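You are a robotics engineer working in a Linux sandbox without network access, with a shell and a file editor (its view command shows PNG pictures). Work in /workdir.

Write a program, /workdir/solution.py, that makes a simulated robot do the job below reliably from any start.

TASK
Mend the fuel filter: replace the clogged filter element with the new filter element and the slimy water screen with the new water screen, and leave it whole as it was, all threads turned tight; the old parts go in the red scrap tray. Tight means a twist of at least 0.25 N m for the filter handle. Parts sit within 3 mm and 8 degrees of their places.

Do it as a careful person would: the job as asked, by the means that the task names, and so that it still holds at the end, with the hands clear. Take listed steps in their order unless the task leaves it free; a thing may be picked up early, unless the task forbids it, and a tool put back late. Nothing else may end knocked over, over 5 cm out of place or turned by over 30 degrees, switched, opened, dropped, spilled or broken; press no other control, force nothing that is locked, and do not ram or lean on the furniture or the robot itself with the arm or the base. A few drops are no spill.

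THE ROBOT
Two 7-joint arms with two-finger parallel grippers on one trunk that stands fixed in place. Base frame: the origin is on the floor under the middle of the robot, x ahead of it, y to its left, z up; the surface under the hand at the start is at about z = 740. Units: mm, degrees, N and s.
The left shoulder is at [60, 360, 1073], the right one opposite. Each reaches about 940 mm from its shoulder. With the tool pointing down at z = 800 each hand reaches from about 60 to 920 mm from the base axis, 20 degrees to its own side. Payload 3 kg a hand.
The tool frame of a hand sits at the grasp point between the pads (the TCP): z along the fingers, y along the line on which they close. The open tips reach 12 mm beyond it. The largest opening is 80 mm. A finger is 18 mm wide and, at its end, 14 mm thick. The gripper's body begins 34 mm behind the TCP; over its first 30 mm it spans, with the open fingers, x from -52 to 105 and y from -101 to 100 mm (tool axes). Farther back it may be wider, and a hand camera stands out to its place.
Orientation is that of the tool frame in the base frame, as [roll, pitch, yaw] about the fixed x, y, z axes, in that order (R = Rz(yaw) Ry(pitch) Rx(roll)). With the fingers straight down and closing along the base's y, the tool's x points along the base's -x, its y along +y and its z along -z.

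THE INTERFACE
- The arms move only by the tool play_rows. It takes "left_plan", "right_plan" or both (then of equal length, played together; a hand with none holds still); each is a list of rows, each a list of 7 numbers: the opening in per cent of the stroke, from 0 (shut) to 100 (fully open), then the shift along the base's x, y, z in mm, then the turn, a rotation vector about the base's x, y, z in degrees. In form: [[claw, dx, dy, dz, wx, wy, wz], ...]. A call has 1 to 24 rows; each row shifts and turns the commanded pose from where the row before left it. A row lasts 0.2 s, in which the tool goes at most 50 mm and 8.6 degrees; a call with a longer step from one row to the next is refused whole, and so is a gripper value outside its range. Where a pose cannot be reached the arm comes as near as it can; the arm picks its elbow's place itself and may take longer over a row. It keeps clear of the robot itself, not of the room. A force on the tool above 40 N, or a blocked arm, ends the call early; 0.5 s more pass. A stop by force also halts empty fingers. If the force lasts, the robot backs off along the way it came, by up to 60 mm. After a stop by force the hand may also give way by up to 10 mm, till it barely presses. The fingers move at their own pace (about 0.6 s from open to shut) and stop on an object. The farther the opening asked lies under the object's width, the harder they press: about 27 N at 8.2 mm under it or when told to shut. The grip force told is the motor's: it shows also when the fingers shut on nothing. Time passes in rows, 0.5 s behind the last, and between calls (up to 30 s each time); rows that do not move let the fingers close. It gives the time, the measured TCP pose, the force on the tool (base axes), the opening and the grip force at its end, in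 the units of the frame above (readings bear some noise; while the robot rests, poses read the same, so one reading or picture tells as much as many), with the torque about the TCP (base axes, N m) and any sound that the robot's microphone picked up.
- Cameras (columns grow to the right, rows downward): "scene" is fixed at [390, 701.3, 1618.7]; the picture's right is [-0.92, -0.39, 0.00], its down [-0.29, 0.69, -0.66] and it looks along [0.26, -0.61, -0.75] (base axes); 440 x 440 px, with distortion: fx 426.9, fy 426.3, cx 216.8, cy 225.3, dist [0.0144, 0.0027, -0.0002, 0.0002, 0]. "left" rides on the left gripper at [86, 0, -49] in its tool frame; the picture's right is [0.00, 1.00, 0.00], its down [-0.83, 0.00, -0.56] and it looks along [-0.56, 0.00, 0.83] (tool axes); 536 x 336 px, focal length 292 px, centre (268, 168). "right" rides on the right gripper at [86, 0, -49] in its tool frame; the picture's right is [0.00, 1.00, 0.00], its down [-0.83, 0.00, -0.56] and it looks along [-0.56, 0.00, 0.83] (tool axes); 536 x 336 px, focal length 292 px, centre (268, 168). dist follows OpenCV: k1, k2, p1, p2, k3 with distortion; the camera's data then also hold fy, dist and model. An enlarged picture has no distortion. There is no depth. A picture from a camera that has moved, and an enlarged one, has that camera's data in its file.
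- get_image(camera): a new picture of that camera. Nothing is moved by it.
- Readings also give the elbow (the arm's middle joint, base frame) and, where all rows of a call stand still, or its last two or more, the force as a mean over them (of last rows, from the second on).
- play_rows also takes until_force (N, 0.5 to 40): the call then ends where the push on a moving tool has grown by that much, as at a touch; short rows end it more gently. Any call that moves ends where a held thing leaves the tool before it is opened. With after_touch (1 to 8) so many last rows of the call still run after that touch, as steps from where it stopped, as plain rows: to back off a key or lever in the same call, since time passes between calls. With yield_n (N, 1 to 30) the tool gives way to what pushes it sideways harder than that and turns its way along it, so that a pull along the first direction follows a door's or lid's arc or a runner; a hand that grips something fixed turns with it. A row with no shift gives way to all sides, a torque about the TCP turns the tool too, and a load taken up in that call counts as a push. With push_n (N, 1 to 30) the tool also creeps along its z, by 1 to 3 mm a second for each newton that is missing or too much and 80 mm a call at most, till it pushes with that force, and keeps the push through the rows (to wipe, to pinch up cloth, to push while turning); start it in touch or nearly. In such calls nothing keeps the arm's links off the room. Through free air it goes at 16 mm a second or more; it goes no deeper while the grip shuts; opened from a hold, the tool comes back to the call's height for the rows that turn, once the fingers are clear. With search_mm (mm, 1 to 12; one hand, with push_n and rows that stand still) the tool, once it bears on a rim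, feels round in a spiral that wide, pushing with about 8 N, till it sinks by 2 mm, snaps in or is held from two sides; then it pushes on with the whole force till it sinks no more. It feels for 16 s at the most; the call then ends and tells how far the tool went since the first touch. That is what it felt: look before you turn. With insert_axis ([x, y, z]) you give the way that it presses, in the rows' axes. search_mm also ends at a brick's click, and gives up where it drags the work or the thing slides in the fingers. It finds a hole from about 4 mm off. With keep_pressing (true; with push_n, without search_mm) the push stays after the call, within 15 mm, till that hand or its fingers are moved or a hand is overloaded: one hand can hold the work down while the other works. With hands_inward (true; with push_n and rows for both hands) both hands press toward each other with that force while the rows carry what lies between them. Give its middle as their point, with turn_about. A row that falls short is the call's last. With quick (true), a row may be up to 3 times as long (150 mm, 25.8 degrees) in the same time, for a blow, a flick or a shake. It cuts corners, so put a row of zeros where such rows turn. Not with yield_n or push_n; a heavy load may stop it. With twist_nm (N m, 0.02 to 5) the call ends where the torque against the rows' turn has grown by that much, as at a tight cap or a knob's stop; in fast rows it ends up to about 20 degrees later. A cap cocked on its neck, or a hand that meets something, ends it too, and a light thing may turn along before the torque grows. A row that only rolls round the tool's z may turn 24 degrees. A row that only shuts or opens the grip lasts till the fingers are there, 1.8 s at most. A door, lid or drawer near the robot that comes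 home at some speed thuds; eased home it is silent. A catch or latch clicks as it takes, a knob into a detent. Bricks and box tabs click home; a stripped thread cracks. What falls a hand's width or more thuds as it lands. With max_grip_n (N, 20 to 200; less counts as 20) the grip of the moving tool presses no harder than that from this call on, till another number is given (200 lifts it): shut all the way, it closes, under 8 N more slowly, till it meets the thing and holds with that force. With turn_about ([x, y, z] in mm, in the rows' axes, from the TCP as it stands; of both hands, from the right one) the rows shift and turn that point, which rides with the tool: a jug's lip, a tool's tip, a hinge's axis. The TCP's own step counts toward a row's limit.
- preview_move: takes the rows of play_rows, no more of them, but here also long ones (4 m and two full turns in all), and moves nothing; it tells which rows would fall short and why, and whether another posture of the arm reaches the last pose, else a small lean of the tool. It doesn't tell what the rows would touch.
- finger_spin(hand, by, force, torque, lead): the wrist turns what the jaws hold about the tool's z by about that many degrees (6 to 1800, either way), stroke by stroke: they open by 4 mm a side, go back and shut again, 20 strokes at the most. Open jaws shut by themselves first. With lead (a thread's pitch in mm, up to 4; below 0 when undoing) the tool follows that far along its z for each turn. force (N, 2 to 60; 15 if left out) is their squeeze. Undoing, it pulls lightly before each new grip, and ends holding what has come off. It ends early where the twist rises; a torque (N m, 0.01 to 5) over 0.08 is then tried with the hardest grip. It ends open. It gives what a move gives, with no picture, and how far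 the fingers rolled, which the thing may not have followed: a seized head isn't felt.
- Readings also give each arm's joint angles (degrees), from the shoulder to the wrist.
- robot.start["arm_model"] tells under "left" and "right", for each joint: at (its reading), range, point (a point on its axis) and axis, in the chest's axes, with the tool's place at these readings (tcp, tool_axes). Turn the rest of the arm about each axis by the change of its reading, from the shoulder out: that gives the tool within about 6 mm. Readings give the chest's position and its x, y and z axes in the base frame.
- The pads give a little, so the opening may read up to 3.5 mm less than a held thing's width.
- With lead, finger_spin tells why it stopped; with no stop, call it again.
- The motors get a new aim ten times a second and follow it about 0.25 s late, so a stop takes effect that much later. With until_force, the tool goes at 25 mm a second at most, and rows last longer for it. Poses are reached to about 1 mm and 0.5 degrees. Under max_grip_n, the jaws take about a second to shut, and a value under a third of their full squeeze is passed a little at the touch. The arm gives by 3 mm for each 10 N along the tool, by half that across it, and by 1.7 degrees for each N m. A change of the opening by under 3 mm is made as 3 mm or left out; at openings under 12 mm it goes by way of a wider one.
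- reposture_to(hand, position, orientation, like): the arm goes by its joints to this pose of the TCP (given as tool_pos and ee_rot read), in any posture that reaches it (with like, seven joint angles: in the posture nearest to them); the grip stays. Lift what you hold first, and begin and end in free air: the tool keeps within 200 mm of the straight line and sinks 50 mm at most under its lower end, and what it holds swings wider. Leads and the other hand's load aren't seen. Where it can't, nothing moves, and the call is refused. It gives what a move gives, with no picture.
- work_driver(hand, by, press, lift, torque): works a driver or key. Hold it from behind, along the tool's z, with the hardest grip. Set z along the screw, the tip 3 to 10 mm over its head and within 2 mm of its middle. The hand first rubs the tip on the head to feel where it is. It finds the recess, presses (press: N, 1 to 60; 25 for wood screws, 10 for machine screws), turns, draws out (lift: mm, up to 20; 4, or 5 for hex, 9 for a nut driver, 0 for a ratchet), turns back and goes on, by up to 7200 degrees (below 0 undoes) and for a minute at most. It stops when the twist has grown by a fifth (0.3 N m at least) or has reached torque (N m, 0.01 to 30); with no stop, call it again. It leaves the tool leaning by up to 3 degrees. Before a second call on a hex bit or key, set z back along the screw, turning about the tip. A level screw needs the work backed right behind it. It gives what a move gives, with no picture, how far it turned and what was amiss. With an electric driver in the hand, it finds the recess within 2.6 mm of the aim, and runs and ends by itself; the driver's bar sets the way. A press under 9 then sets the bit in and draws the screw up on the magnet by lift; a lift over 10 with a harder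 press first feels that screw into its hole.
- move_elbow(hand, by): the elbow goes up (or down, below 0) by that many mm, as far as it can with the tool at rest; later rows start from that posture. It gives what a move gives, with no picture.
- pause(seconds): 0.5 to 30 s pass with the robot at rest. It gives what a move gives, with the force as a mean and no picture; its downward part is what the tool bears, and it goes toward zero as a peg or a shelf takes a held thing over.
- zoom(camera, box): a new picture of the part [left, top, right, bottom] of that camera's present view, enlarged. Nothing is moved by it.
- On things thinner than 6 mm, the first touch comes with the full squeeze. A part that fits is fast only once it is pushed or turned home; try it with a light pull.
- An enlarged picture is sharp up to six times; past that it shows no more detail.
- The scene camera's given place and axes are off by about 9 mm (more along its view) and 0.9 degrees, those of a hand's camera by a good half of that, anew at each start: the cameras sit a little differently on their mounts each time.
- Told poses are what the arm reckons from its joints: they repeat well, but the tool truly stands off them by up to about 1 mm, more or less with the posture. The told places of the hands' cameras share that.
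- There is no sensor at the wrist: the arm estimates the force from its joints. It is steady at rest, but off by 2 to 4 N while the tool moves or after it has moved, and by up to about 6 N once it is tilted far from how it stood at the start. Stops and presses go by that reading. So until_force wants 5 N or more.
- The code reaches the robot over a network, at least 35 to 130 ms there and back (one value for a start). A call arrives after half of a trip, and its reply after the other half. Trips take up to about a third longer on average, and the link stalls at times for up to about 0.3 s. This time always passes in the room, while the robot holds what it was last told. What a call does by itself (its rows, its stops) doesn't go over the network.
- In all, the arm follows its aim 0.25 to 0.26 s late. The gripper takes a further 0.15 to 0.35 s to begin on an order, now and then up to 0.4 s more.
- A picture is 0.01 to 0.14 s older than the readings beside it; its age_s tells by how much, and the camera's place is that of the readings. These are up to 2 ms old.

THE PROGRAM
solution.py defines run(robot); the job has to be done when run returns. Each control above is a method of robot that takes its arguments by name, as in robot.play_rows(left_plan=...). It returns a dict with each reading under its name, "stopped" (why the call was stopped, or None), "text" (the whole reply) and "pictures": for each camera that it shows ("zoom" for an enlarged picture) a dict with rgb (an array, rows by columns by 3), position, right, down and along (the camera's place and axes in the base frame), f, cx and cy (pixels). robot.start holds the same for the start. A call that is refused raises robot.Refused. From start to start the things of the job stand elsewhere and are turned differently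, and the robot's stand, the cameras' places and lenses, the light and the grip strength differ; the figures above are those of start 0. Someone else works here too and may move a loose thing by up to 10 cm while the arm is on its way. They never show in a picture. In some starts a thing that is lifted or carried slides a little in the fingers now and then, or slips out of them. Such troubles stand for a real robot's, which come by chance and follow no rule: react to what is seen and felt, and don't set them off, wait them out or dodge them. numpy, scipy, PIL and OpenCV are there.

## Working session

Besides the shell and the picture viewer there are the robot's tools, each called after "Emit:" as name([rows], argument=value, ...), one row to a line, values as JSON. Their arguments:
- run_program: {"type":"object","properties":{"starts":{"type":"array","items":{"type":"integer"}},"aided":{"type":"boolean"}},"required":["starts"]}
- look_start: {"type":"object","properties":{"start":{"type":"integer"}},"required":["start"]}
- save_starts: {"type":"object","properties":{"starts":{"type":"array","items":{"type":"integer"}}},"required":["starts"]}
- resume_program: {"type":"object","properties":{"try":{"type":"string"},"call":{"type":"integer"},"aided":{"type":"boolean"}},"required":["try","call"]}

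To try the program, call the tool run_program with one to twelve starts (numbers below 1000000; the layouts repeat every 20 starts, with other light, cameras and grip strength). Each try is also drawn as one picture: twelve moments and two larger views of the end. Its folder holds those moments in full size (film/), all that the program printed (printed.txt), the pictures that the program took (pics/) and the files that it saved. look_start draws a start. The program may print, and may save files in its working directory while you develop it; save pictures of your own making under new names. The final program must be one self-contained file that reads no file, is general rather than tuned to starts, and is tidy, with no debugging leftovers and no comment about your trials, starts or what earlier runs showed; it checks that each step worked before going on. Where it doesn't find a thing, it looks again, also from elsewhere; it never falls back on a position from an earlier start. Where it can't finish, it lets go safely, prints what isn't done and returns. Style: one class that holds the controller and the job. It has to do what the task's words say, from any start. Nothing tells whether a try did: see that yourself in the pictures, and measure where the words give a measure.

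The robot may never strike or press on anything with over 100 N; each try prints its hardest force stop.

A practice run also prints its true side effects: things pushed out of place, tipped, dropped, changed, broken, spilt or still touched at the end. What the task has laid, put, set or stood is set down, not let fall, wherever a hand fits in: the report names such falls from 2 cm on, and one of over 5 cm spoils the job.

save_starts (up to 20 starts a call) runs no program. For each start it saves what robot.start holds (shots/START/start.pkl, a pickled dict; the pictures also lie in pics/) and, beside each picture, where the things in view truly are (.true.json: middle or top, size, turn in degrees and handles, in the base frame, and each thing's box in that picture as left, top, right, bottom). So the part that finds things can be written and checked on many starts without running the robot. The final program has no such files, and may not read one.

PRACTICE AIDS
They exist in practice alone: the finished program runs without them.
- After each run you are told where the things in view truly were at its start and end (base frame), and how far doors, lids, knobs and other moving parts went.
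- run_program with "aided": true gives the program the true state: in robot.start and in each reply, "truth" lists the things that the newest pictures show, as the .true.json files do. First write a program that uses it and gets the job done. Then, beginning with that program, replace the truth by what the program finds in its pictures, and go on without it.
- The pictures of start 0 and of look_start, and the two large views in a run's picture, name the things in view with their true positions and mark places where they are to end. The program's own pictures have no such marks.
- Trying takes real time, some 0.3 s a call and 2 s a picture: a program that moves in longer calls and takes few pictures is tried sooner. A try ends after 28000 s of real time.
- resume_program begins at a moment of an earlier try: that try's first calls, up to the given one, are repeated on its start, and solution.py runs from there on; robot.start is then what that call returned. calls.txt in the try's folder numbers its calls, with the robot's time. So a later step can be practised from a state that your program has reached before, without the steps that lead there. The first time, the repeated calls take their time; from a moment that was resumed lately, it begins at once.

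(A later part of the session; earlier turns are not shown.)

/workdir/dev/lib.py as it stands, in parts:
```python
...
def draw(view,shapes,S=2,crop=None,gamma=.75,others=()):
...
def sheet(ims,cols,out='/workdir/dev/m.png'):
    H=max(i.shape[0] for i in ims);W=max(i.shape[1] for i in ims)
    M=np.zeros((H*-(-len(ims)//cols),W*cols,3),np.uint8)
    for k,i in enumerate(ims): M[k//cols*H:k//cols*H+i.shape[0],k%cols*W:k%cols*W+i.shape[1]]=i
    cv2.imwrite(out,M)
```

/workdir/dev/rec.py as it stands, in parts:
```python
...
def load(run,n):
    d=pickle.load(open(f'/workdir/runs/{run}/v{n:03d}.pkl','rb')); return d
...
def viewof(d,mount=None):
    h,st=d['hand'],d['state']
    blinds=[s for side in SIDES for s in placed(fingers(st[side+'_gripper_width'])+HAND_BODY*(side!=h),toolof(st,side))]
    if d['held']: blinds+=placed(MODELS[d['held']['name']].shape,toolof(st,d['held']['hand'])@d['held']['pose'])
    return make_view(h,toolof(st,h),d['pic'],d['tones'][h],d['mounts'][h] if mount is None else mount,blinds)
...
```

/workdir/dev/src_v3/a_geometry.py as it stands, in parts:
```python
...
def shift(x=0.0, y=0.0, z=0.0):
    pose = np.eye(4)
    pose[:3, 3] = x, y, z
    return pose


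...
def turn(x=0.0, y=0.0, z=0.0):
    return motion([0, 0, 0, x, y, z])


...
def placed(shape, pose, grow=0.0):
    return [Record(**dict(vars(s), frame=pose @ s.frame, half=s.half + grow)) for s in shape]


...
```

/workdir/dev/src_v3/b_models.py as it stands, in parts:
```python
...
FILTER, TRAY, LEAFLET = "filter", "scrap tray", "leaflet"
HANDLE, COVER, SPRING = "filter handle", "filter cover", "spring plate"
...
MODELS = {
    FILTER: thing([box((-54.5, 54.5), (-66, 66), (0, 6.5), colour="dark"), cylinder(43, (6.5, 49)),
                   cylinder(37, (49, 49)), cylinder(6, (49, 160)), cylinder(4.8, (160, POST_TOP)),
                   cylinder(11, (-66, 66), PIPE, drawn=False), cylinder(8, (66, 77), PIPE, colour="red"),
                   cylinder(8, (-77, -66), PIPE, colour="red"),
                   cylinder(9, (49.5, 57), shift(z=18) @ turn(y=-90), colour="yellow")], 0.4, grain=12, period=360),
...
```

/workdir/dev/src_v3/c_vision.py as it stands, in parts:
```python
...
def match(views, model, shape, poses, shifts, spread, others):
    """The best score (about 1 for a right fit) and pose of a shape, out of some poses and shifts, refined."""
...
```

```bash
cd /workdir && echo == 63; grep -n -B9 -A14 "tray is not" runs/021_start63/log.txt | cut -c1-240; echo == 53; grep -n -B5 -A12 "not where" runs/021_start53/log.txt | cut -c1-240; echo == 56; grep -n -B10 -A16 "does not go" runs/021_start56/log.txt | cut -c1-240; for s in 52 56 65 67; do echo == $s; grep -n -B3 -A5 "not in the fingers" runs/021_start$s/log.txt | cut -c1-200; done
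```

```text
== 63
33-  release spring plate [ 680.3 -231.2  758.9] [-1.6, 0.3, 1.9]
34-  rec v29 spring plate n=1 s=0.99 at [ 681.1 -230.8  749. ] err [ 0.1 -0.8 -0.   0. ]
35-  rec v33 spring plate n=2 s=1.04 at [ 678.9 -233.6  749. ] err [-2.1 -3.6  0.   0. ]
36-[171] t=316 plan clogged filter element -> scrap tray cpu=1.9 ('left', 50, -75, [-25.0, -40.0, 29.0, 138.0, 70.0, 76.0, 87.0], array([524.2, 238.3, 790. ]))
37-  rec v34 clogged filter element n=1 s=0.85 at [638.9  58.6 832.5] err [-1.1 -1.4 -1.5  0.2]
38-  post shift [-0.9 -0.2]
39-  pinch clogged filter element 55.0 36.8 [-3.1, 1.0, -0.1]
40-  rec v36 scrap tray n=2 s=0.26 at [512.  290.  757.5] err [-1.  -2.   0.5  0. ]
41-  rec v36 scrap tray n=2 s=0.49 at [512.6 287.9 757.5] err [-0.4 -4.1  0.5  0. ]
42:MISHAP RuntimeError: the tray is not where it was [185]
43-   [188] t=343 left z=[460.8, 470.0, 785.5] F=[-1.7, 0.5, 1.0] Tz=0.16 w=55.0 {'until_force': 7} stopped in row 21 (left hand): the force on the tool changed by as muc 
44-  release clogged filter element [460.8 470.  785.5] [-1.7, 0.5, 1.0]
45-  rec v37 clogged filter element n=1 s=1.03 at [459.6 470.7 768. ] err [-0.4 -1.3 -0.   0. ]
46-  rec v41 spring plate n=2 s=1.05 at [ 679.2 -233.4  749. ] err [-1.8 -3.4 -0.   0. ]
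47-  rec v42 scrap tray n=1 s=1.41 at [512.4 291.3 757.5] err [-0.6 -0.7  0.5  0. ]
48-[201] t=364 plan slimy water screen -> scrap tray cpu=0.6 ('left', 25, -120, [7.0, -34.0, -1.0, 135.0, 64.0, 108.0, 70.0], array([518.5, 265. , 765. ]))
49-  rec v43 slimy water screen n=1 s=1.19 at [639.   59.4 792.4] err [-1.  -0.6 -1.6  0.1]
50-  post shift [-1.4  0.7]
51-  pinch slimy water screen 52.6 35.6 [-4.3, -0.9, -0.3]
52-  rec v45 scrap tray n=2 s=0.83 at [511.2 287.6 757.5] err [-1.8 -4.4  0.5  0. ]
53-  tray same True held err [-1.3 -2.6 -1.9 -1.8]
54-   [218] t=390 left z=[518.9, 264.7, 763.7] F=[-2.9, 0.2, -0.8] Tz=-0.02 w=52.5 {'until_force': 7} stopped in row 21 (left hand): the force on the tool changed by as muc 
55-  release slimy water screen [518.9 264.7 763.7] [-2.9, 0.2, -0.8]
56-  rec v46 slimy water screen n=1 s=1.22 at [519.4 266.5 755.9] err [-0.6 -1.5 -0.1  0. ]
== 53
70-   [287] t=502 right z=[639.0, 58.2, 803.0] F=[3.1, -2.4, 1.8] Tz=0.3 w=52.5 {'until_force': 7} stopped in row 5 (right hand): the force on the tool changed by as muc 
71-  release new water screen [639.   58.2 803. ] [3.1, -2.4, 1.8]
72-  rec v60 new water screen n=1 s=1.15 at [639.9  58.6 794.7] err [-1.1 -2.4  0.7  0.3]
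73-[298] t=518 plan new filter element -> post cpu=0.6 ('right', 50, 68, [-41.0, -47.0, 39.0, 138.0, 78.0, 81.0, 89.0], array([639.5,  59.5, 852. ]))
74-  rec v63 new filter element n=1 s=0.04 at [599.7 -96.1 767.9] err [ 17.7 -31.1  -0.1   0. ]
75:MISHAP RuntimeError: the new filter element is not where it was expected [300]
76-  rec v67 new filter element n=2 s=1.22 at [580.  -66.6 767.9] err [-2.  -1.6 -0.1  0. ]
77-[309] t=540 plan new filter element -> post cpu=0.5 ('right', 50, 68, [-5.0, -35.0, 17.0, 139.0, 62.0, 59.0, 96.0], array([639.5,  59.5, 852. ]))
78-  rec v68 new filter element n=1 s=1.26 at [582.1 -66.  768. ] err [ 0.1 -1.  -0.   0. ]
79-  pinch new filter element 55.1 29.1 [2.0, 0.5, -1.4]
80-  post shift [0.1 0. ] held err [-0.1 -0.5 -1.1  0.2]
81-   [322] t=566 right z=[640.0, 59.4, 851.3] F=[1.7, 0.2, 0.8] Tz=0.17 w=55.1 {'until_force': 7} stopped in row 3 (right hand): the force on the tool changed by as muc 
82-  release new filter element [640.   59.4 851.3] [1.7, 0.2, 0.8]
83-  rec v70 new filter element n=1 s=1.13 at [640.3  58.6 835. ] err [ 0.3 -1.4  1.   0.1]
84-[332] t=583 plan spring plate -> post cpu=0.9 ('right', 0, -90, [141.0, 46.0, -143.0, 139.0, 26.0, 82.0, -105.0], array([639.5,  59.5, 882. ]))
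85-  rec v73 spring plate n=1 s=1.25 at [ 459.4 -290.   749. ] err [-0.6 -1.   0.   0. ]
86-  pinch spring plate 24.9 28.4 [1.8, -1.2, -1.5]
87-  post shift [-0.2 -0.4] held err [-0.5 -2.1 -0.9  0.1]
== 56
66-[250] t=433 plan new water screen -> post cpu=0.4 ('right', 45, 88, [13.0, -35.0, 0.0, 140.0, 47.0, 69.0, 90.0], array([639.7,   9.8, 803. ]))
67-  rec v55 new water screen n=1 s=1.24 at [757.  -38.8 752. ] err [-0.  -0.8  0.   0. ]
68-  pinch new water screen 52.7 36.7 [-0.3, 0.8, -0.1]
69-  post shift [0.7 0.1] held err [-0.8 -2.1  6.2 -0.9]
70-   [268] t=454 right z=[640.2, 9.3, 924.7] F=[-0.6, -1.4, -1.6] Tz=0.1 w=52.2 {'until_force': 7} stopped in row 12 (right hand): the force on the tool changed by as mu 
71-   [269] t=462 right z=[639.0, 8.7, 844.7] F=[0.9, 0.3, 0.8] Tz=0.27 w=52.2 {'push_n': 10, 'search_mm': 7, 'insert_axis': [0, 0, -1]}  
72-   [273] t=470 right z=[638.0, 6.7, 895.7] F=[-0.9, -0.7, -1.5] Tz=0.09 w=52.2 {'until_force': 7} stopped in row 3 (right hand): the force on the tool changed by as muc 
73-   [274] t=483 right z=[638.1, 6.7, 815.5] F=[-0.7, -1.3, 0.9] Tz=0.5 w=52.2 {'push_n': 10, 'search_mm': 7, 'insert_axis': [0, 0, -1]}  
74-   [275] t=484 right z=[637.9, 6.6, 809.8] F=[0.7, -0.4, 0.5] Tz=0.43 w=52.2 {'until_force': 7} stopped in row 6 (right hand): the force on the tool changed by as muc 
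75-   [276] t=502 right z=[636.9, 6.6, 808.8] F=[1.2, -2.4, 6.6] Tz=0.35 w=52.2 {'push_n': 10, 'search_mm': 7, 'insert_axis': [0, 0, -1]}  
76:MISHAP RuntimeError: the new water screen does not go down the post [280]
77-   [284] t=514 right z=[670.5, -299.7, 769.4] F=[0.7, 0.0, 0.3] Tz=0.23 w=52.0 {'until_force': 7} stopped in row 17 (right hand): the force on the tool changed by as mu 
78-  release new water screen [ 670.5 -299.7  769.4] [0.7, 0.0, 0.3]
79-  rec v57 new water screen n=1 s=1.18 at [ 671.3 -299.9  752. ] err [ 0.3 -1.9  0.   0. ]
80-[294] t=527 plan new water screen -> post cpu=0.3 ('right', 50, 60, [-36.0, -44.0, 38.0, 138.0, 76.0, 69.0, 95.0], array([639.7,   9.8, 803. ]))
81-  rec v60 new water screen n=1 s=1.19 at [ 671.7 -299.7  752.1] err [ 0.7 -1.7  0.1  0. ]
82-  pinch new water screen 52.4 35.3 [-0.3, -0.5, 0.5]
83-  post shift [ 0.8 -0. ] held err [-0.6 -0.9  0.1  0.2]
84-   [308] t=546 right z=[640.3, 9.9, 917.2] F=[1.0, 0.2, -0.5] Tz=0.13 w=52.4 {'until_force': 7} stopped in row 15 (right hand): the force on the tool changed by as mu 
85-   [309] t=559 right z=[640.0, 9.7, 837.6] F=[-3.7, -0.3, 0.8] Tz=0.27 w=52.4 {'push_n': 10, 'search_mm': 7, 'insert_axis': [0, 0, -1]}  
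86-   [310] t=564 right z=[640.1, 9.4, 888.1] F=[-0.8, 1.8, -1.8] Tz=0.0 w=52.4 {'until_force': 7} stopped in row 22 (right hand): the force on the tool changed by as mu 
87-   [313] t=568 right z=[639.0, 8.3, 891.6] F=[-0.1, 0.1, -1.3] Tz=0.25 w=52.4 {'until_force': 7} stopped in row 5 (right hand): the force on the tool changed by as muc 
88-   [314] t=580 right z=[638.6, 8.5, 811.9] F=[1.6, 1.3, -0.2] Tz=0.46 w=52.2 {'push_n': 10, 'search_mm': 7, 'insert_axis': [0, 0, -1]}  
89-   [315] t=582 right z=[639.0, 8.2, 803.8] F=[1.3, 0.9, -0.6] Tz=0.3 w=52.2 {'until_force': 7} stopped in row 5 (right hand): the force on the tool changed by as muc 
90-  release new water screen [639.    8.2 803.8] [1.3, 0.9, -0.6]
91-  rec v62 new water screen n=1 s=1.14 at [640.2   8.2 794.9] err [ 0.2 -1.8  0.9  0.4]
92-[325] t=596 plan new filter element -> post cpu=0.5 ('right', 50, -30, [35.0, -35.0, -27.0, 139.0, -66.0, 47.0, -106.0], array([639.6,   9.8, 852. ]))
== 52
62-  rec v48 new filter element n=1 s=1.25 at [ 606.4 -265.7  768. ] err [ 1.4 -0.7  0.   0. ]
63-  pinch new filter element 54.8 27.3 [-1.5, -0.3, 0.7]
64-   [251] t=451 right z=[606.7, -265.9, 830.8] F=[-1.5, -0.2, 1.5] Tz=-0.06 w=45.1 {} stopped in row 2 (right hand): the held thing left the tool; the comma 
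65:MISHAP RuntimeError: the new filter element is not in the fingers [251]
66-  rec v51 new filter element n=1 s=1.29 at [ 605.1 -265.8  768. ] err [-0.9 -0.8 -0.   0. ]
67-[259] t=468 plan new filter element -> post cpu=0.5 ('right', 50, 109, [-48.0, -48.0, 37.0, 134.0, 67.0, 119.0, 59.0], array([640.1,   9.6, 851.9]))
68-  rec v52 new filter element n=1 s=1.28 at [ 606.5 -265.9  768. ] err [ 0.5 -0.9 -0.   0. ]
69-  pinch new filter element 55.4 28.0 [-1.2, 0.2, 1.2]
70-  post shift [-0.2  0.5] held err [ 0.3 -1.2 -0.6  0.2]
== 56
23-  post shift [ 1.  -0.5]
24-  pinch filter cover 31.5 34.5 [0.2, 1.2, 0.0]
25-   [139] t=257 right z=[799.5, -220.3, 902.1] F=[0.1, 0.6, 0.4] Tz=0.11 w=21.9 {} stopped in row 5 (right hand): the held thing left the tool; the comma 
26:MISHAP RuntimeError: the filter cover is not in the fingers [139]
27-  rec v28 filter cover n=2 s=0.92 at [ 798.2 -221.5  799.2] err [-1.8 -1.5  0.5  0. ]
28-[148] t=280 plan spring plate -> table cpu=1.2 ('left', 0, 0, [7.0, -35.0, 2.0, 140.0, 1.0, 75.0, -172.0], array([720., 270., 760.]))
29-  rec v29 spring plate n=1 s=1.24 at [639.5   8.9 871.2] err [-0.5 -1.1  0.2  0.1]
30-  post shift [-0.9 -0.7]
31-  pinch spring plate 24.7 36.6 [0.2, 2.0, 0.1]
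--
38-  post shift [ 0.1 -0.5]
39-  pinch clogged filter element 55.3 37.4 [0.9, 1.3, 2.7]
40-   [181] t=331 left z=[639.4, 9.0, 939.0] F=[1.3, 1.5, 1.6] Tz=-0.08 w=44.7 {} stopped in row 4 (left hand): the held thing left the tool; the comman 
41:MISHAP RuntimeError: the clogged filter element is not in the fingers [181]
42-  rec v37 spring plate n=1 s=1.15 at [718.2 269.2 749. ] err [-3.8 -0.8 -0.   0. ]
43-  rec v39 clogged filter element n=2 s=1.03 at [639.    9.  833.3] err [-1.  -2.  -0.7  0.5]
44-[191] t=345 plan clogged filter element -> scrap tray cpu=2.2 ('left', 50, 15, [64.0, -46.0, -46.0, 137.0, -78.0, 52.0, -111.0], array([554.6, 214.1, 790. ]))
45-  rec v40 clogged filter element n=1 s=1.13 at [639.6   9.6 831.2] err [-0.4 -1.4 -2.8  0.4]
46-  post shift [ 0.1 -0.5]
== 65
50-  post shift [ 0.1 -0.1]
51-  pinch slimy water screen 52.6 27.2 [-3.8, -1.8, 1.4]
52-   [206] t=361 left z=[639.4, 9.8, 894.5] F=[-4.8, -1.5, 1.8] Tz=0.5 w=42.6 {} stopped in row 4 (left hand): the held thing left the tool; the comman 
53:MISHAP RuntimeError: the slimy water screen is not in the fingers [206]
54-  rec v47 spring plate n=2 s=1.13 at [ 737.5 -202.8  749.1] err [-1.5 -2.8  0.1  0. ]
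55-  rec v49 slimy water screen n=2 s=1.21 at [639.    7.4 792.8] err [-1.  -2.6 -1.2  0.5]
56-[218] t=372 plan slimy water screen -> scrap tray cpu=0.8 ('left', 25, -120, [8.0, -34.0, -2.0, 135.0, 64.0, 107.0, 71.0], array([583.9, 317.2, 765. ]))
57-  rec v50 slimy water screen n=1 s=1.21 at [639.8   9.  793.8] err [-0.2 -1.  -0.2  0.1]
58-  post shift [ 0.1 -0.2]
== 67
57-  post shift [-0.1  0.4]
58-  pinch filter cover 31.5 41.3 [0.4, 1.3, 1.9]
59-   [195] t=359 left z=[532.7, 286.2, 1002.3] F=[2.2, 0.2, 0.2] Tz=0.01 w=22.1 {} stopped in row 14 (left hand): the held thing left the tool; the comma 
60:MISHAP RuntimeError: the filter cover is not in the fingers [195]
61-  rec v54 leaflet n=2 s=0.96 at [886.5 183.8 873.7] err [-3.5 -0.2  0.9  0. ]
62-  rec v54 leaflet n=2 s=0.97 at [886.8 184.9 873.6] err [-3.2  0.9  0.8  0. ]
63-  rec v55 leaflet n=2 s=0.47 at [917.  286.5 873.6] err [ 27.  102.5   0.8   0. ]
64-  rec v55 leaflet n=2 s=0.39 at [855.4  78.6 873.7] err [ -34.6 -105.4    0.9    0. ]
65-  rec v55 leaflet n=2 s=0.07 at [735.  184.4 873.7] err [-155.     0.4    0.9    0. ]
--
165-  rec v167 new filter element n=1 s=1.23 at [ 556.9 -210.1  768. ] err [-0.1 -1.1 -0.   0. ]
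166-  pinch new filter element 54.8 43.3 [-0.6, 0.2, 0.1]
167-   [415] t=758 right z=[556.9, -210.2, 830.9] F=[0.1, 0.7, -1.5] Tz=-0.08 w=44.9 {} stopped in row 2 (right hand): the held thing left the tool; the comma 
168:MISHAP RuntimeError: the new filter element is not in the fingers [415]
169-  rec v170 leaflet n=2 s=0.94 at [886.9 184.7 873.7] err [-3.1  0.7  0.8  0. ]
170-  rec v170 leaflet n=2 s=0.93 at [886.8 184.9 873.6] err [-3.2  0.9  0.8  0. ]
171-  rec v171 leaflet n=2 s=0.48 at [917.3 288.5 873.7] err [ 27.3 104.5   0.8   0. ]
172-  rec v171 leaflet n=2 s=0.10 at [833.1 177.3 873.7] err [-56.9  -6.7   0.9   0. ]
173-  rec v171 leaflet n=1 s=0.43 at [945.6 384.8 873.7] err [ 55.6 200.8   0.9   0. ]
--
186-  rec v185 new filter element n=1 s=1.24 at [ 562.1 -212.2  768. ] err [-0.9 -0.2 -0.   0. ]
187-  pinch new filter element 54.8 43.5 [-0.2, 0.4, -0.2]
188-   [448] t=816 right z=[604.3, -149.9, 958.1] F=[-0.9, 1.4, -0.9] Tz=-0.44 w=44.9 {} stopped in row 6 (right hand): the held thing left the tool; the comma 
189:MISHAP RuntimeError: the new filter element is not in the fingers [448]
190-  rec v188 leaflet n=2 s=0.92 at [887.  184.4 873.7] err [-3.   0.4  0.8  0. ]
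191-  rec v188 leaflet n=2 s=0.92 at [886.9 184.9 873.6] err [-3.1  0.9  0.8  0. ]
192-  rec v189 leaflet n=2 s=0.47 at [916.8 286.2 873.6] err [ 26.8 102.2   0.8   0. ]
193-  rec v189 leaflet n=2 s=0.35 at [855.7  79.1 873.7] err [ -34.3 -104.9    0.9    0. ]
194-  rec v189 leaflet n=1 s=0.40 at [945.6 384.8 873.7] err [ 55.6 200.8   0.9   0. ]
```

```bash
cd /workdir && cat > dev/stats.py <<'EOF'
import re,glob,sys,numpy as np,collections
np.set_printoptions(precision=1,suppress=True,linewidth=200)
S=collections.defaultdict(list); H=[]
for f in sorted(glob.glob(f'/workdir/runs/{sys.argv[1]}*/log.txt')):
    L=open(f).read().splitlines(); F=None; prev=''
    for l in L:
        m=re.match(r'filter \[(.*?)\]',l)
        if m: F=np.array(m[1].split(),float)
        m=re.match(r'  rec v(\d+) (.*?) n=(\d) s=(\S+) at \[(.*?)\] err \[(.*?)\]',l)
        if m and F is not None:
            at=np.array(m[5].split(),float); e=np.array(m[6].split(),float)
            if np.hypot(*(at-F)[:2])<8 and len(e)==4:
                kind='rel' if prev.startswith('  release') else 'pick' if 'plan' in prev else 'other'
                S[m[2],kind].append((float(m[4]),e[2],f.split('/')[-2][-2:]))
        m=re.search(r'held err \[(.*?)\]',l)
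        if m: H.append(np.array(m[1].split(),float))
        prev=l
for k in sorted(S):
    z=np.array([a[1] for a in S[k]]); s=np.array([a[0] for a in S[k]])
    print(k,len(z),'z',np.sort(z),'smin %.2f'%s.min())
H=np.array(H); print('held big',H[np.abs(H[:,:3]).max(1)>2.5])
EOF
python dev/stats.py 021
```

```text
('clogged filter element', 'other') 1 z [-0.7] smin 1.03
('clogged filter element', 'pick') 12 z [-3.8 -3.5 -3.1 -2.8 -2.7 -2.1 -1.5 -1.5 -1.  -0.8 -0.8  0.6] smin 0.81
('filter cover', 'pick') 11 z [-0.1  0.3  0.3  0.6  0.6  1.2  1.2  1.4  1.5  1.6  1.9] smin 0.80
('filter cover', 'rel') 11 z [0.5 0.5 0.9 0.9 0.9 1.3 1.4 1.6 1.8 1.8 2. ] smin 0.80
('filter handle', 'other') 15 z [-2.8 -2.2 -2.2 -2.1 -2.1 -1.8 -1.5 -1.5 -1.4 -1.4 -1.2  0.   0.1  6.4  9. ] smin 0.22
('filter handle', 'pick') 31 z [-3.1 -3.1 -3.  -2.9 -2.9 -2.9 -2.6 -2.6 -2.5 -2.5 -2.4 -2.4 -2.3 -2.2 -2.  -2.  -1.9 -1.9 -1.6 -1.6 -1.6 -1.5 -1.4 -1.4 -1.1 -1.  -0.8 -0.8 -0.7  0.2  2. ] smin 0.91
('filter handle', 'rel') 11 z [-3.3 -2.9 -2.4 -2.4 -2.3 -1.8 -1.8 -1.8 -1.7 -1.4 -1. ] smin 0.97
('new filter element', 'other') 2 z [64.  64.5] smin 0.12
('new filter element', 'rel') 11 z [-0.8 -0.2 -0.  -0.   0.1  0.2  0.3  0.8  0.8  1.   1.3] smin 0.97
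('new water screen', 'rel') 9 z [-0.4 -0.2 -0.1  0.   0.2  0.2  0.7  0.9  1. ] smin 1.08
('slimy water screen', 'other') 1 z [-1.2] smin 1.21
('slimy water screen', 'pick') 12 z [-2.9 -2.7 -1.6 -1.6 -1.4 -1.3 -1.3 -0.8 -0.7 -0.2 -0.1  0.4] smin 1.11
('spring plate', 'other') 12 z [-1.1 -0.5 -0.5 -0.1 -0.1  0.2  1.7  1.7  2.3  2.5 25.9 25.9] smin 0.00
('spring plate', 'pick') 12 z [-2.4 -1.4 -1.4 -0.8 -0.5 -0.3 -0.   0.2  0.4  0.5  1.3  1.8] smin 0.78
('spring plate', 'rel') 12 z [-2.8 -2.2 -2.1 -2.  -1.  -0.9 -0.8 -0.5 -0.4 -0.3  0.5  0.6] smin 0.39
held big [[-2.8 -1.2 -0.7  0.1]
 [ 0.3  0.   5.3 -0.8]
 [ 1.2 -0.1  3.7 -0.7]
 [-1.   3.2  6.3  0.2]
 [-0.8 -2.1  6.2 -0.9]
 [-1.3 -2.6 -1.9 -1.8]
 [-1.8 -4.  -0.2 -0.7]
 [-1.1 -2.8  0.  -0.7]
 [-2.  -2.9 -0.6  0.5]
 [ 1.   2.7 -1.1 -0.7]]
```

```bash
cd /workdir && cat dev/lib.py && grep -n "filter cover n=1\|filter handle n=1" runs/021_start55/log.txt runs/021_start60/log.txt | cut -c1-150 && grep -n "spring plate n=1 s=0.[3-7]" runs/021*/log.txt | cut -c1-170; python - <<'EOF'
import pickle
d=pickle.load(open('/workdir/runs/021_start55/v030.pkl','rb'))
for k,v in d['truth'].items(): print(k,{a:b for a,b in v.items() if a not in('box','name')})
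EOF
```

```text
import glob,pickle,json,sys,time
src=''.join(open(f).read() for f in sorted(glob.glob('/workdir/src/*.py')))
exec(compile(src,'/workdir/dev/_all.py','exec')); open('/workdir/dev/_all.py','w').write(src)
np.set_printoptions(precision=1,suppress=True,linewidth=160)
def rgb_of(view):
    L,b,g=np.moveaxis(view.image/120,-1,0); L=np.exp(L); b=b*L; g=g*L; L=L-20; G=L+g/1.5*2/3; s=3*L-G
    return np.clip(np.dstack([(s+b/1.5)/2,G,(s-b/1.5)/2]),0,255).astype(np.uint8)
def draw(view,shapes,S=2,crop=None,gamma=.75,others=()):
    im=cv2.resize((255*(rgb_of(view)/255)**gamma).astype(np.uint8),None,fx=S,fy=S,interpolation=cv2.INTER_CUBIC)
    allp=[]
    for sh in shapes:
        l=seen_outline(view,sh,list(others),4); px,n=l.pixels,l.normals; o,c=find_edges(view,px,n,2); allp.append(px)
        for q,ok in zip((px+.5)*S,(c>.3)&(abs(o)<1.2)): cv2.circle(im,(int(q[0]),int(q[1])),1,(0,255,0) if ok else (0,0,255),-1)
    if crop:
        px=np.vstack(allp)
        if len(px)==0: return np.zeros((crop,crop,3),np.uint8)
        c=(px.min(0)+px.max(0))/2*S; r=max(np.ptp(px,axis=0).max()*S/2*1.3,20)
        im=cv2.warpAffine(im,np.array([[1,0,r-c[0]],[0,1,r-c[1]]])*crop/(2*r),(crop,crop),flags=cv2.INTER_LINEAR)
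    return im
def sheet(ims,cols,out='/workdir/dev/m.png'):
    H=max(i.shape[0] for i in ims);W=max(i.shape[1] for i in ims)
    M=np.zeros((H*-(-len(ims)//cols),W*cols,3),np.uint8)
    for k,i in enumerate(ims): M[k//cols*H:k//cols*H+i.shape[0],k%cols*W:k%cols*W+i.shape[1]]=i
    cv2.imwrite(out,M)
runs/021_start55/log.txt:8:  rec v19 filter handle n=1 s=1.05 at [641.3   9.2 912.4] err [ 1.3 -0.8 -2.6  0.1]
runs/021_start55/log.txt:20:  rec v20 filter handle n=1 s=1.08 at [449.3   7.7 754. ] err [-0.7 -2.3 -0.   0. ]
runs/021_start55/log.txt:22:  rec v23 filter cover n=1 s=0.99 at [640.5  10.8 840.7] err [ 0.5  0.8 -0.1  0.3]
runs/021_start55/log.txt:27:  rec v24 filter cover n=1 s=0.91 at [ 820.9 -219.7  799.3] err [0.9 0.3 0.5 0. ]
runs/021_start55/log.txt:76:  rec v58 filter cover n=1 s=0.96 at [ 821.  -219.5  799.3] err [1.  0.5 0.5 0. ]
runs/021_start55/log.txt:81:  rec v60 filter cover n=1 s=1.05 at [640.6  10.7 841.6] err [0.6 0.7 0.9 0.3]
runs/021_start55/log.txt:83:  rec v63 filter handle n=1 s=1.10 at [451.    9.4 753.9] err [ 1.  -0.6 -0.1  0. ]
runs/021_start55/log.txt:88:  rec v65 filter handle n=1 s=1.01 at [641.6   9.1 919.2] err [ 1.6 -0.9 -1.8  0.1]
runs/021_start55/log.txt:90:  rec v68 filter handle n=1 s=1.10 at [640.8   9.7 919.1] err [ 0.8 -0.3 -1.9  0. ]
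runs/021_start55/log.txt:93:  rec v69 filter handle n=1 s=0.98 at [640.3   9.6 915.1] err [ 0.3 -0.4  0.1  0.1]
runs/021_start60/log.txt:8:  rec v20 filter handle n=1 s=1.03 at [741.    8.7 914.3] err [ 1.  -1.3 -0.7  0.1]
runs/021_start60/log.txt:20:  rec v21 filter handle n=1 s=1.06 at [459.3 116.  754. ] err [-0.7 -1.  -0.   0. ]
runs/021_start60/log.txt:22:  rec v24 filter cover n=1 s=1.07 at [741.1   8.8 841. ] err [ 1.1 -1.2  0.3  0.2]
runs/021_start60/log.txt:27:  rec v25 filter cover n=1 s=0.96 at [ 530.  -380.1  799.3] err [ 0.  -1.1  0.5  0. ]
runs/021_start60/log.txt:87:  rec v65 filter cover n=1 s=0.92 at [ 530.4 -379.8  799.3] err [ 0.4 -0.8  0.5  0. ]
runs/021_start60/log.txt:91:  rec v67 filter cover n=1 s=1.18 at [740.8   8.  841.7] err [ 0.8 -1.   0.9  0.3]
runs/021_start60/log.txt:93:  rec v70 filter handle n=1 s=1.13 at [461.5 116.1 754. ] err [ 1.5 -0.9 -0.   0. ]
runs/021_start60/log.txt:98:  rec v72 filter handle n=1 s=1.00 at [740.8   8.5 919.6] err [ 0.8 -1.5 -1.4  0.1]
runs/021_start60/log.txt:100:  rec v75 filter handle n=1 s=1.13 at [738.8   8.6 920. ] err [-1.2 -1.4 -1.   0.3]
runs/021_start60/log.txt:103:  rec v76 filter handle n=1 s=1.14 at [739.9   9.8 912.8] err [-0.1 -0.2 -2.2  0.2]
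runs/021_start52/log.txt:80:  rec v61 spring plate n=1 s=0.39 at [640.1  10.1 868.2] err [ 0.1  0.1 -2.8  0. ]
runs/021_start52/log.txt:92:  rec v81 spring plate n=1 s=0.54 at [1015.9  -91.7  755.2] err [ 375.9 -101.7 -115.8  116. ]
runs/021_start52/log.txt:96:  rec v89 spring plate n=1 s=0.32 at [1021.9  -49.1  755.2] err [ 381.9  -59.1 -115.8  116. ]
runs/021_start52/log.txt:108:  rec v102 spring plate n=1 s=0.38 at [821.1 -22.4 755.2] err [ 181.1  -32.4 -115.8  116. ]
runs/021_start52/log.txt:114:  rec v112 spring plate n=1 s=0.63 at [1014.3  -88.5  755.2] err [ 374.3  -98.5 -115.8  116. ]
runs/021_start58/log.txt:29:  rec v27 spring plate n=1 s=0.78 at [641.    9.8 868.6] err [ 1.  -0.2 -2.4  0.1]
runs/021_start67/log.txt:106:  rec v108 spring plate n=1 s=0.48 at [ 607.5 -250.4  755.2] err [-193.5  -68.4    6.2  116. ]
runs/021_start67/log.txt:125:  rec v127 spring plate n=1 s=0.40 at [ 606.6 -252.   755.2] err [-194.4  -70.     6.2  116. ]
runs/021_start67/log.txt:126:  rec v128 spring plate n=1 s=0.38 at [1012.4 -102.1  755.2] err [211.4  79.9   6.2 116. ]
runs/021_start67/log.txt:144:  rec v145 spring plate n=1 s=0.39 at [ 606.2 -252.7  755.2] err [-194.8  -70.7    6.2  116. ]
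runs/021_start67/log.txt:181:  rec v181 spring plate n=1 s=0.33 at [ 520.8 -223.4  755.2] err [-280.2  -41.4    6.2  116. ]
runs/021_start67/log.txt:202:  rec v199 spring plate n=1 s=0.35 at [ 548.9 -188.8  755.2] err [-252.1   -6.8    6.2  116. ]
new water screen {'centre': [637.0, -260.0, 752.0], 'size': [54.0, 54.0, 24.0], 'yaw': -110.0, 'tilt': 0, 'foot_top_z': [740.0, 764.0], 't': None}
new filter element {'centre': [677.0, -96.0, 768.0], 'size': [56.0, 56.0, 56.0], 'yaw': -168.0, 'tilt': 0, 'foot_top_z': [740.0, 796.0], 't': None}
spring plate {'centre': [451.0, -329.0, 749.0], 'size': [40.0, 40.0, 18.0], 'yaw': -91.0, 'tilt': 0, 'foot_top_z': [740.0, 758.0], 't': None}
filter cover {'centre': [820.0, -220.0, 799.0], 'size': [71.0, 71.0, 119.0], 'yaw': -90.0, 'tilt': 0, 'foot_top_z': [740.0, 859.0], 't': None}
filter handle {'centre': [450.0, 10.0, 754.0], 'size': [60.0, 22.0, 28.0], 'yaw': 93.0, 'tilt': 0, 'foot_top_z': [740.0, 769.0], 't': None}
clogged filter element {'centre': [640.0, 10.0, 834.0], 'size': [56.0, 56.0, 56.0], 'yaw': -90.0, 'tilt': 0, 'foot_top_z': [806.0, 862.0], 't': None}
slimy water screen {'centre': [640.0, 10.0, 794.0], 'size': [54.0, 54.0, 24.0], 'yaw': -90.0, 'tilt': 0, 'foot_top_z': [782.0, 806.0], 't': None}
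scrap tray {'top': [652.0, 291.0, 744.0], 'size': [190.0, 130.0], 'yaw': -77.0, 't': None}
leaflet {'centre': [894.0, 165.0, 873.0], 'size': [420.0, 193.0, 265.0], 'yaw': -95.0, 'tilt': 0, 'foot_top_z': [740.0, 1005.0], 't': None}
```

```bash
cd /workdir && sed -n 76,135p runs/021_start52/log.txt | cut -c1-150; sed -n 92,112p runs/021_start67/log.txt | cut -c1-150; cat > dev/t.py <<'EOF'
exec(open('/workdir/dev/rec.py').read())
ims=[]
for run,n,name,z in [('021_start52',61,SPRING,862),('021_start58',27,SPRING,862),('021_start55',19,HANDLE,901),('021_start55',60,COVER,782),('021_start54',88,COVER,782),('021_start63',36,TRAY,0),('021_start63',35,TRAY,0),('021_start59',24,HANDLE,907)]:
    d=load(run,n); v=viewof(d); t=d['truth'][name]
    p=shift(*(t.get('centre') or t['top'])[:2],z or 740)@turn(z=t['yaw'])
    ims.append(draw(v,[placed(MODELS[name].shape,p)],S=3,crop=400))
sheet(ims,4)
EOF
python dev/t.py
```

```text
  rec v59 spring plate n=1 s=1.10 at [ 750.7 -160.1  748.9] err [-0.3 -0.1 -0.1  0. ]
  pinch spring plate 25.1 27.6 [0.8, -2.1, 1.3]
  post shift [-0.5  0.3] held err [ 0.6 -0.6 -0.2  0.2]
  release spring plate [640.2  10.1 881.2] [0.2, -0.6, 5.1]
  rec v61 spring plate n=1 s=0.39 at [640.1  10.1 868.2] err [ 0.1  0.1 -2.8  0. ]
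  rec v65 spring plate n=2 s=0.88 at [639.5   9.8 870.5] err [-0.5 -0.2 -0.5  0.1]
  rec v67 spring plate n=2 s=0.72 at [638.4  10.9 872.7] err [-1.6  0.9  1.7 10.1]
  rec v68 spring plate n=1 s=0.18 at [764.6 -95.2 749. ] err [ 124.6 -105.2 -122.   180. ]
  rec v69 spring plate n=1 s=0.05 at [897.9 388.2 755.2] err [ 257.9  378.2 -115.8  116. ]
  rec v70 spring plate n=1 s=0.10 at [861.5 394.1 755.2] err [ 221.5  384.1 -115.8  116. ]
  rec v71 spring plate n=1 s=0.04 at [930.5 398.9 755.2] err [ 290.5  388.9 -115.8  116. ]
  rec v75 spring plate n=2 s=0.97 at [639.4   9.9 870.5] err [-0.6 -0.1 -0.5  0.2]
  rec v77 spring plate n=2 s=0.76 at [639.7   9.6 873.3] err [-0.3 -0.4  2.3  8.6]
  rec v78 spring plate n=1 s=0.28 at [972.2 -66.1 755.2] err [ 332.2  -76.1 -115.8  116. ]
  rec v79 spring plate n=1 s=0.10 at [877.6 386.5 755.2] err [ 237.6  376.5 -115.8  116. ]
  rec v80 spring plate n=1 s=0.21 at [1035.6  -94.6  755.2] err [ 395.6 -104.6 -115.8  116. ]
  rec v81 spring plate n=1 s=0.54 at [1015.9  -91.7  755.2] err [ 375.9 -101.7 -115.8  116. ]
  rec v85 spring plate n=2 s=1.03 at [639.9   9.7 869.9] err [-0.1 -0.3 -1.1  0. ]
  rec v87 spring plate n=2 s=0.94 at [640.8   9.6 872.7] err [ 0.8 -0.4  1.7  0.2]
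  rec v88 spring plate n=1 s=0.28 at [844.4 -22.5 755.2] err [ 204.4  -32.5 -115.8  116. ]
  rec v89 spring plate n=1 s=0.32 at [1021.9  -49.1  755.2] err [ 381.9  -59.1 -115.8  116. ]
  rec v90 spring plate n=1 s=0.13 at [956.4 -76.  755.2] err [ 316.4  -86.  -115.8  116. ]
  rec v91 spring plate n=1 s=0.12 at [992.6 -70.3 755.2] err [ 352.6  -80.3 -115.8  116. ]
  rec v93 spring plate n=0 s=0.00 at [640.1   9.6 870.9] err [ 0.1 -0.4 -0.1  0. ]
  rec v93 spring plate n=0 s=0.00 at [640.1   9.6 896.9] err [ 0.1 -0.4 25.9  0. ]
  rec v94 spring plate n=1 s=0.25 at [520.3 363.  755.2] err [-119.7  353.  -115.8  116. ]
  rec v95 spring plate n=1 s=0.11 at [691.1 164.4 755.2] err [  51.1  154.4 -115.8  116. ]
  rec v96 spring plate n=1 s=0.24 at [ 739.4 -162.8  755.2] err [  99.4 -172.8 -115.8  116. ]
  rec v97 spring plate n=1 s=0.13 at [ 762.9 -107.9  755.2] err [ 122.9 -117.9 -115.8  116. ]
  rec v99 spring plate n=0 s=0.00 at [640.1   9.6 870.9] err [ 0.1 -0.4 -0.1  0. ]
  rec v99 spring plate n=0 s=0.00 at [640.1   9.6 896.9] err [ 0.1 -0.4 25.9  0. ]
  rec v101 spring plate n=2 s=0.20 at [806.5  26.1 755.2] err [ 166.5   16.1 -115.8  116. ]
  rec v102 spring plate n=1 s=0.38 at [821.1 -22.4 755.2] err [ 181.1  -32.4 -115.8  116. ]
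  rec v103 spring plate n=1 s=0.26 at [859.   -9.6 749. ] err [ 219.   -19.6 -122.     0. ]
  rec v104 spring plate n=1 s=0.10 at [688.2 206.8 749. ] err [  48.2  196.8 -122.   180. ]
  rec v108 spring plate n=2 s=0.97 at [639.3   9.4 871.2] err [-0.7 -0.6  0.2  0.2]
  rec v110 spring plate n=2 s=1.10 at [638.5   9.2 873.5] err [-1.5 -0.8  2.5  4. ]
  rec v111 spring plate n=1 s=0.18 at [ 954.8 -107.3  749. ] err [ 314.8 -117.3 -122.   180. ]
  rec v112 spring plate n=1 s=0.63 at [1014.3  -88.5  755.2] err [ 374.3  -98.5 -115.8  116. ]
  rec v113 spring plate n=1 s=0.13 at [ 914.1 -121.8  749. ] err [ 274.1 -131.8 -122.     0. ]
  rec v114 spring plate n=1 s=0.20 at [ 859.8 -188.9  755.2] err [ 219.8 -198.9 -115.8  116. ]
[379] t=616 plan spring plate -> post cpu=0.7 ('left', 0, -31, [33.0, -38.0, -19.0, 139.0, -13.0, 81.0, -190.0], array([640.1,   9.6, 881.9]))
  rec v117 spring plate n=1 s=1.13 at [640.4   9.5 869.6] err [ 0.4 -0.5 -1.4  4.2]
  post shift [ 0.1 -0.4]
  pinch spring plate 25.1 28.1 [0.8, 0.2, 1.5]
  post shift [0.1 0. ] held err [ 0.5 -0.6 -0.6 -3.7]
  release spring plate [640.6   9.7 880.7] [1.1, 0.7, 7.4]
  rec v119 spring plate n=1 s=1.12 at [639.3   8.8 870.5] err [-0.7 -1.2 -0.5  0.2]
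[404] t=655 plan filter cover -> post cpu=0.5 ('left', 0, -120, [45.0, -41.0, -28.0, 139.0, -18.0, 78.0, 87.0], array([640.1,   9.6, 899.4]))
  rec v122 filter cover n=1 s=0.90 at [447.1   8.  799.3] err [ 0.1 -2.   0.5  0. ]
  pinch filter cover 31.6 26.2 [-0.2, 1.7, 0.2]
  post shift [ 0.2 -1. ] held err [-0.7 -2.2  1.3  0.5]
   [420] t=684 left z=[639.7, 8.5, 900.4] F=[-0.8, 0.5, 0.7] Tz=-0.08 w=31.6 {'until_force': 7} stopped in row 12 (left hand): the force on the tool c
  release filter cover [639.7   8.5 900.4] [-0.8, 0.5, 0.7]
  rec v124 filter cover n=1 s=0.92 at [639.1   9.4 841.6] err [-0.9 -0.6  0.9  0.4]
[430] t=699 plan filter handle -> post cpu=0.4 ('left', 0, 93, [132.0, 51.0, -138.0, 138.0, 32.0, 86.0, -108.0], array([640.1,   9.6, 918.9]))
  rec v127 filter handle n=1 s=1.06 at [451.3 450.1 754. ] err [ 1.3  0.1 -0.   0. ]
  post shift [0.5 0.4] held err [-0.3 -0.9 -1.2  0.1]
   [443] t=718 left z=[639.8, 9.9, 924.0] F=[0.4, 0.2, 1.3] Tz=-0.05 w=21.9 {'until_force': 7} stopped in row 10 (left hand): the force on the tool ch
  release filter handle [639.8   9.9 924. ] [0.4, 0.2, 1.3]
[255] t=514 plan spring plate -> table cpu=1.3 ('right', 0, 105, [35.0, -38.0, -20.0, 140.0, -13.0, 77.0, 97.0], array([ 800., -180.,  760.]))
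  rec v95 spring plate n=1 s=0.84 at [639.4 -89.5 870.7] err [-0.6  0.5 -0.3  0. ]
  post shift [-0.1  0.2]
  pinch spring plate 24.8 43.6 [-0.8, 1.8, 0.8]
   [265] t=532 right z=[800.0, -180.9, 759.1] F=[0.2, 0.7, 0.6] Tz=0.41 w=24.8 {'until_force': 7} stopped in row 21 (right hand): the force on the too
  release spring plate [ 800.  -180.9  759.1] [0.2, 0.7, 0.6]
  rec v96 spring plate n=1 s=1.18 at [ 799.8 -181.8  749. ] err [-1.2  0.2 -0.   0. ]
  rec v99 filter handle n=1 s=0.76 at [ 676.7 -397.4  754. ] err [-4.3  1.6 -0.   0. ]
  rec v100 filter handle n=1 s=0.70 at [ 676.6 -397.1  754. ] err [-4.4  1.9 -0.   0. ]
  rec v101 filter handle n=1 s=0.23 at [ 693.8 -397.8  751. ] err [12.8  1.2 -3.  90. ]
  rec v102 filter handle n=1 s=0.23 at [ 656.8 -392.9  754. ] err [-24.2   6.1   0.  180. ]
  rec v103 filter handle n=1 s=0.14 at [ 673.9 -418.9  754. ] err [ -7.1 -19.9  -0.    0. ]
  rec v105 spring plate n=2 s=0.64 at [ 795.4 -179.1  748.9] err [-5.6  2.9 -0.1  0. ]
  rec v107 spring plate n=2 s=0.76 at [ 796.8 -181.1  749. ] err [-4.2  0.9 -0.   0. ]
  rec v108 spring plate n=1 s=0.48 at [ 607.5 -250.4  755.2] err [-193.5  -68.4    6.2  116. ]
  rec v110 spring plate n=2 s=0.13 at [ 769.3 -265.8  755.2] err [-31.7 -83.8   6.2 116. ]
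  rec v111 spring plate n=1 s=0.22 at [ 862.8 -403.5  755.2] err [  61.8 -221.5    6.2  116. ]
[288] t=568 plan clogged filter element -> scrap tray cpu=2.3 ('left', 50, 15, [7.0, -29.0, -5.0, 142.0, -42.0, 23.0, -131.0], array([567.7, 162.5, 79
  rec v112 clogged filter element n=1 s=1.09 at [639.  -89.2 831.3] err [-1.   0.8 -2.7  0.3]
  post shift [-0.3  0.6]
  pinch clogged filter element 55.0 44.4 [1.1, -3.3, -0.5]
```

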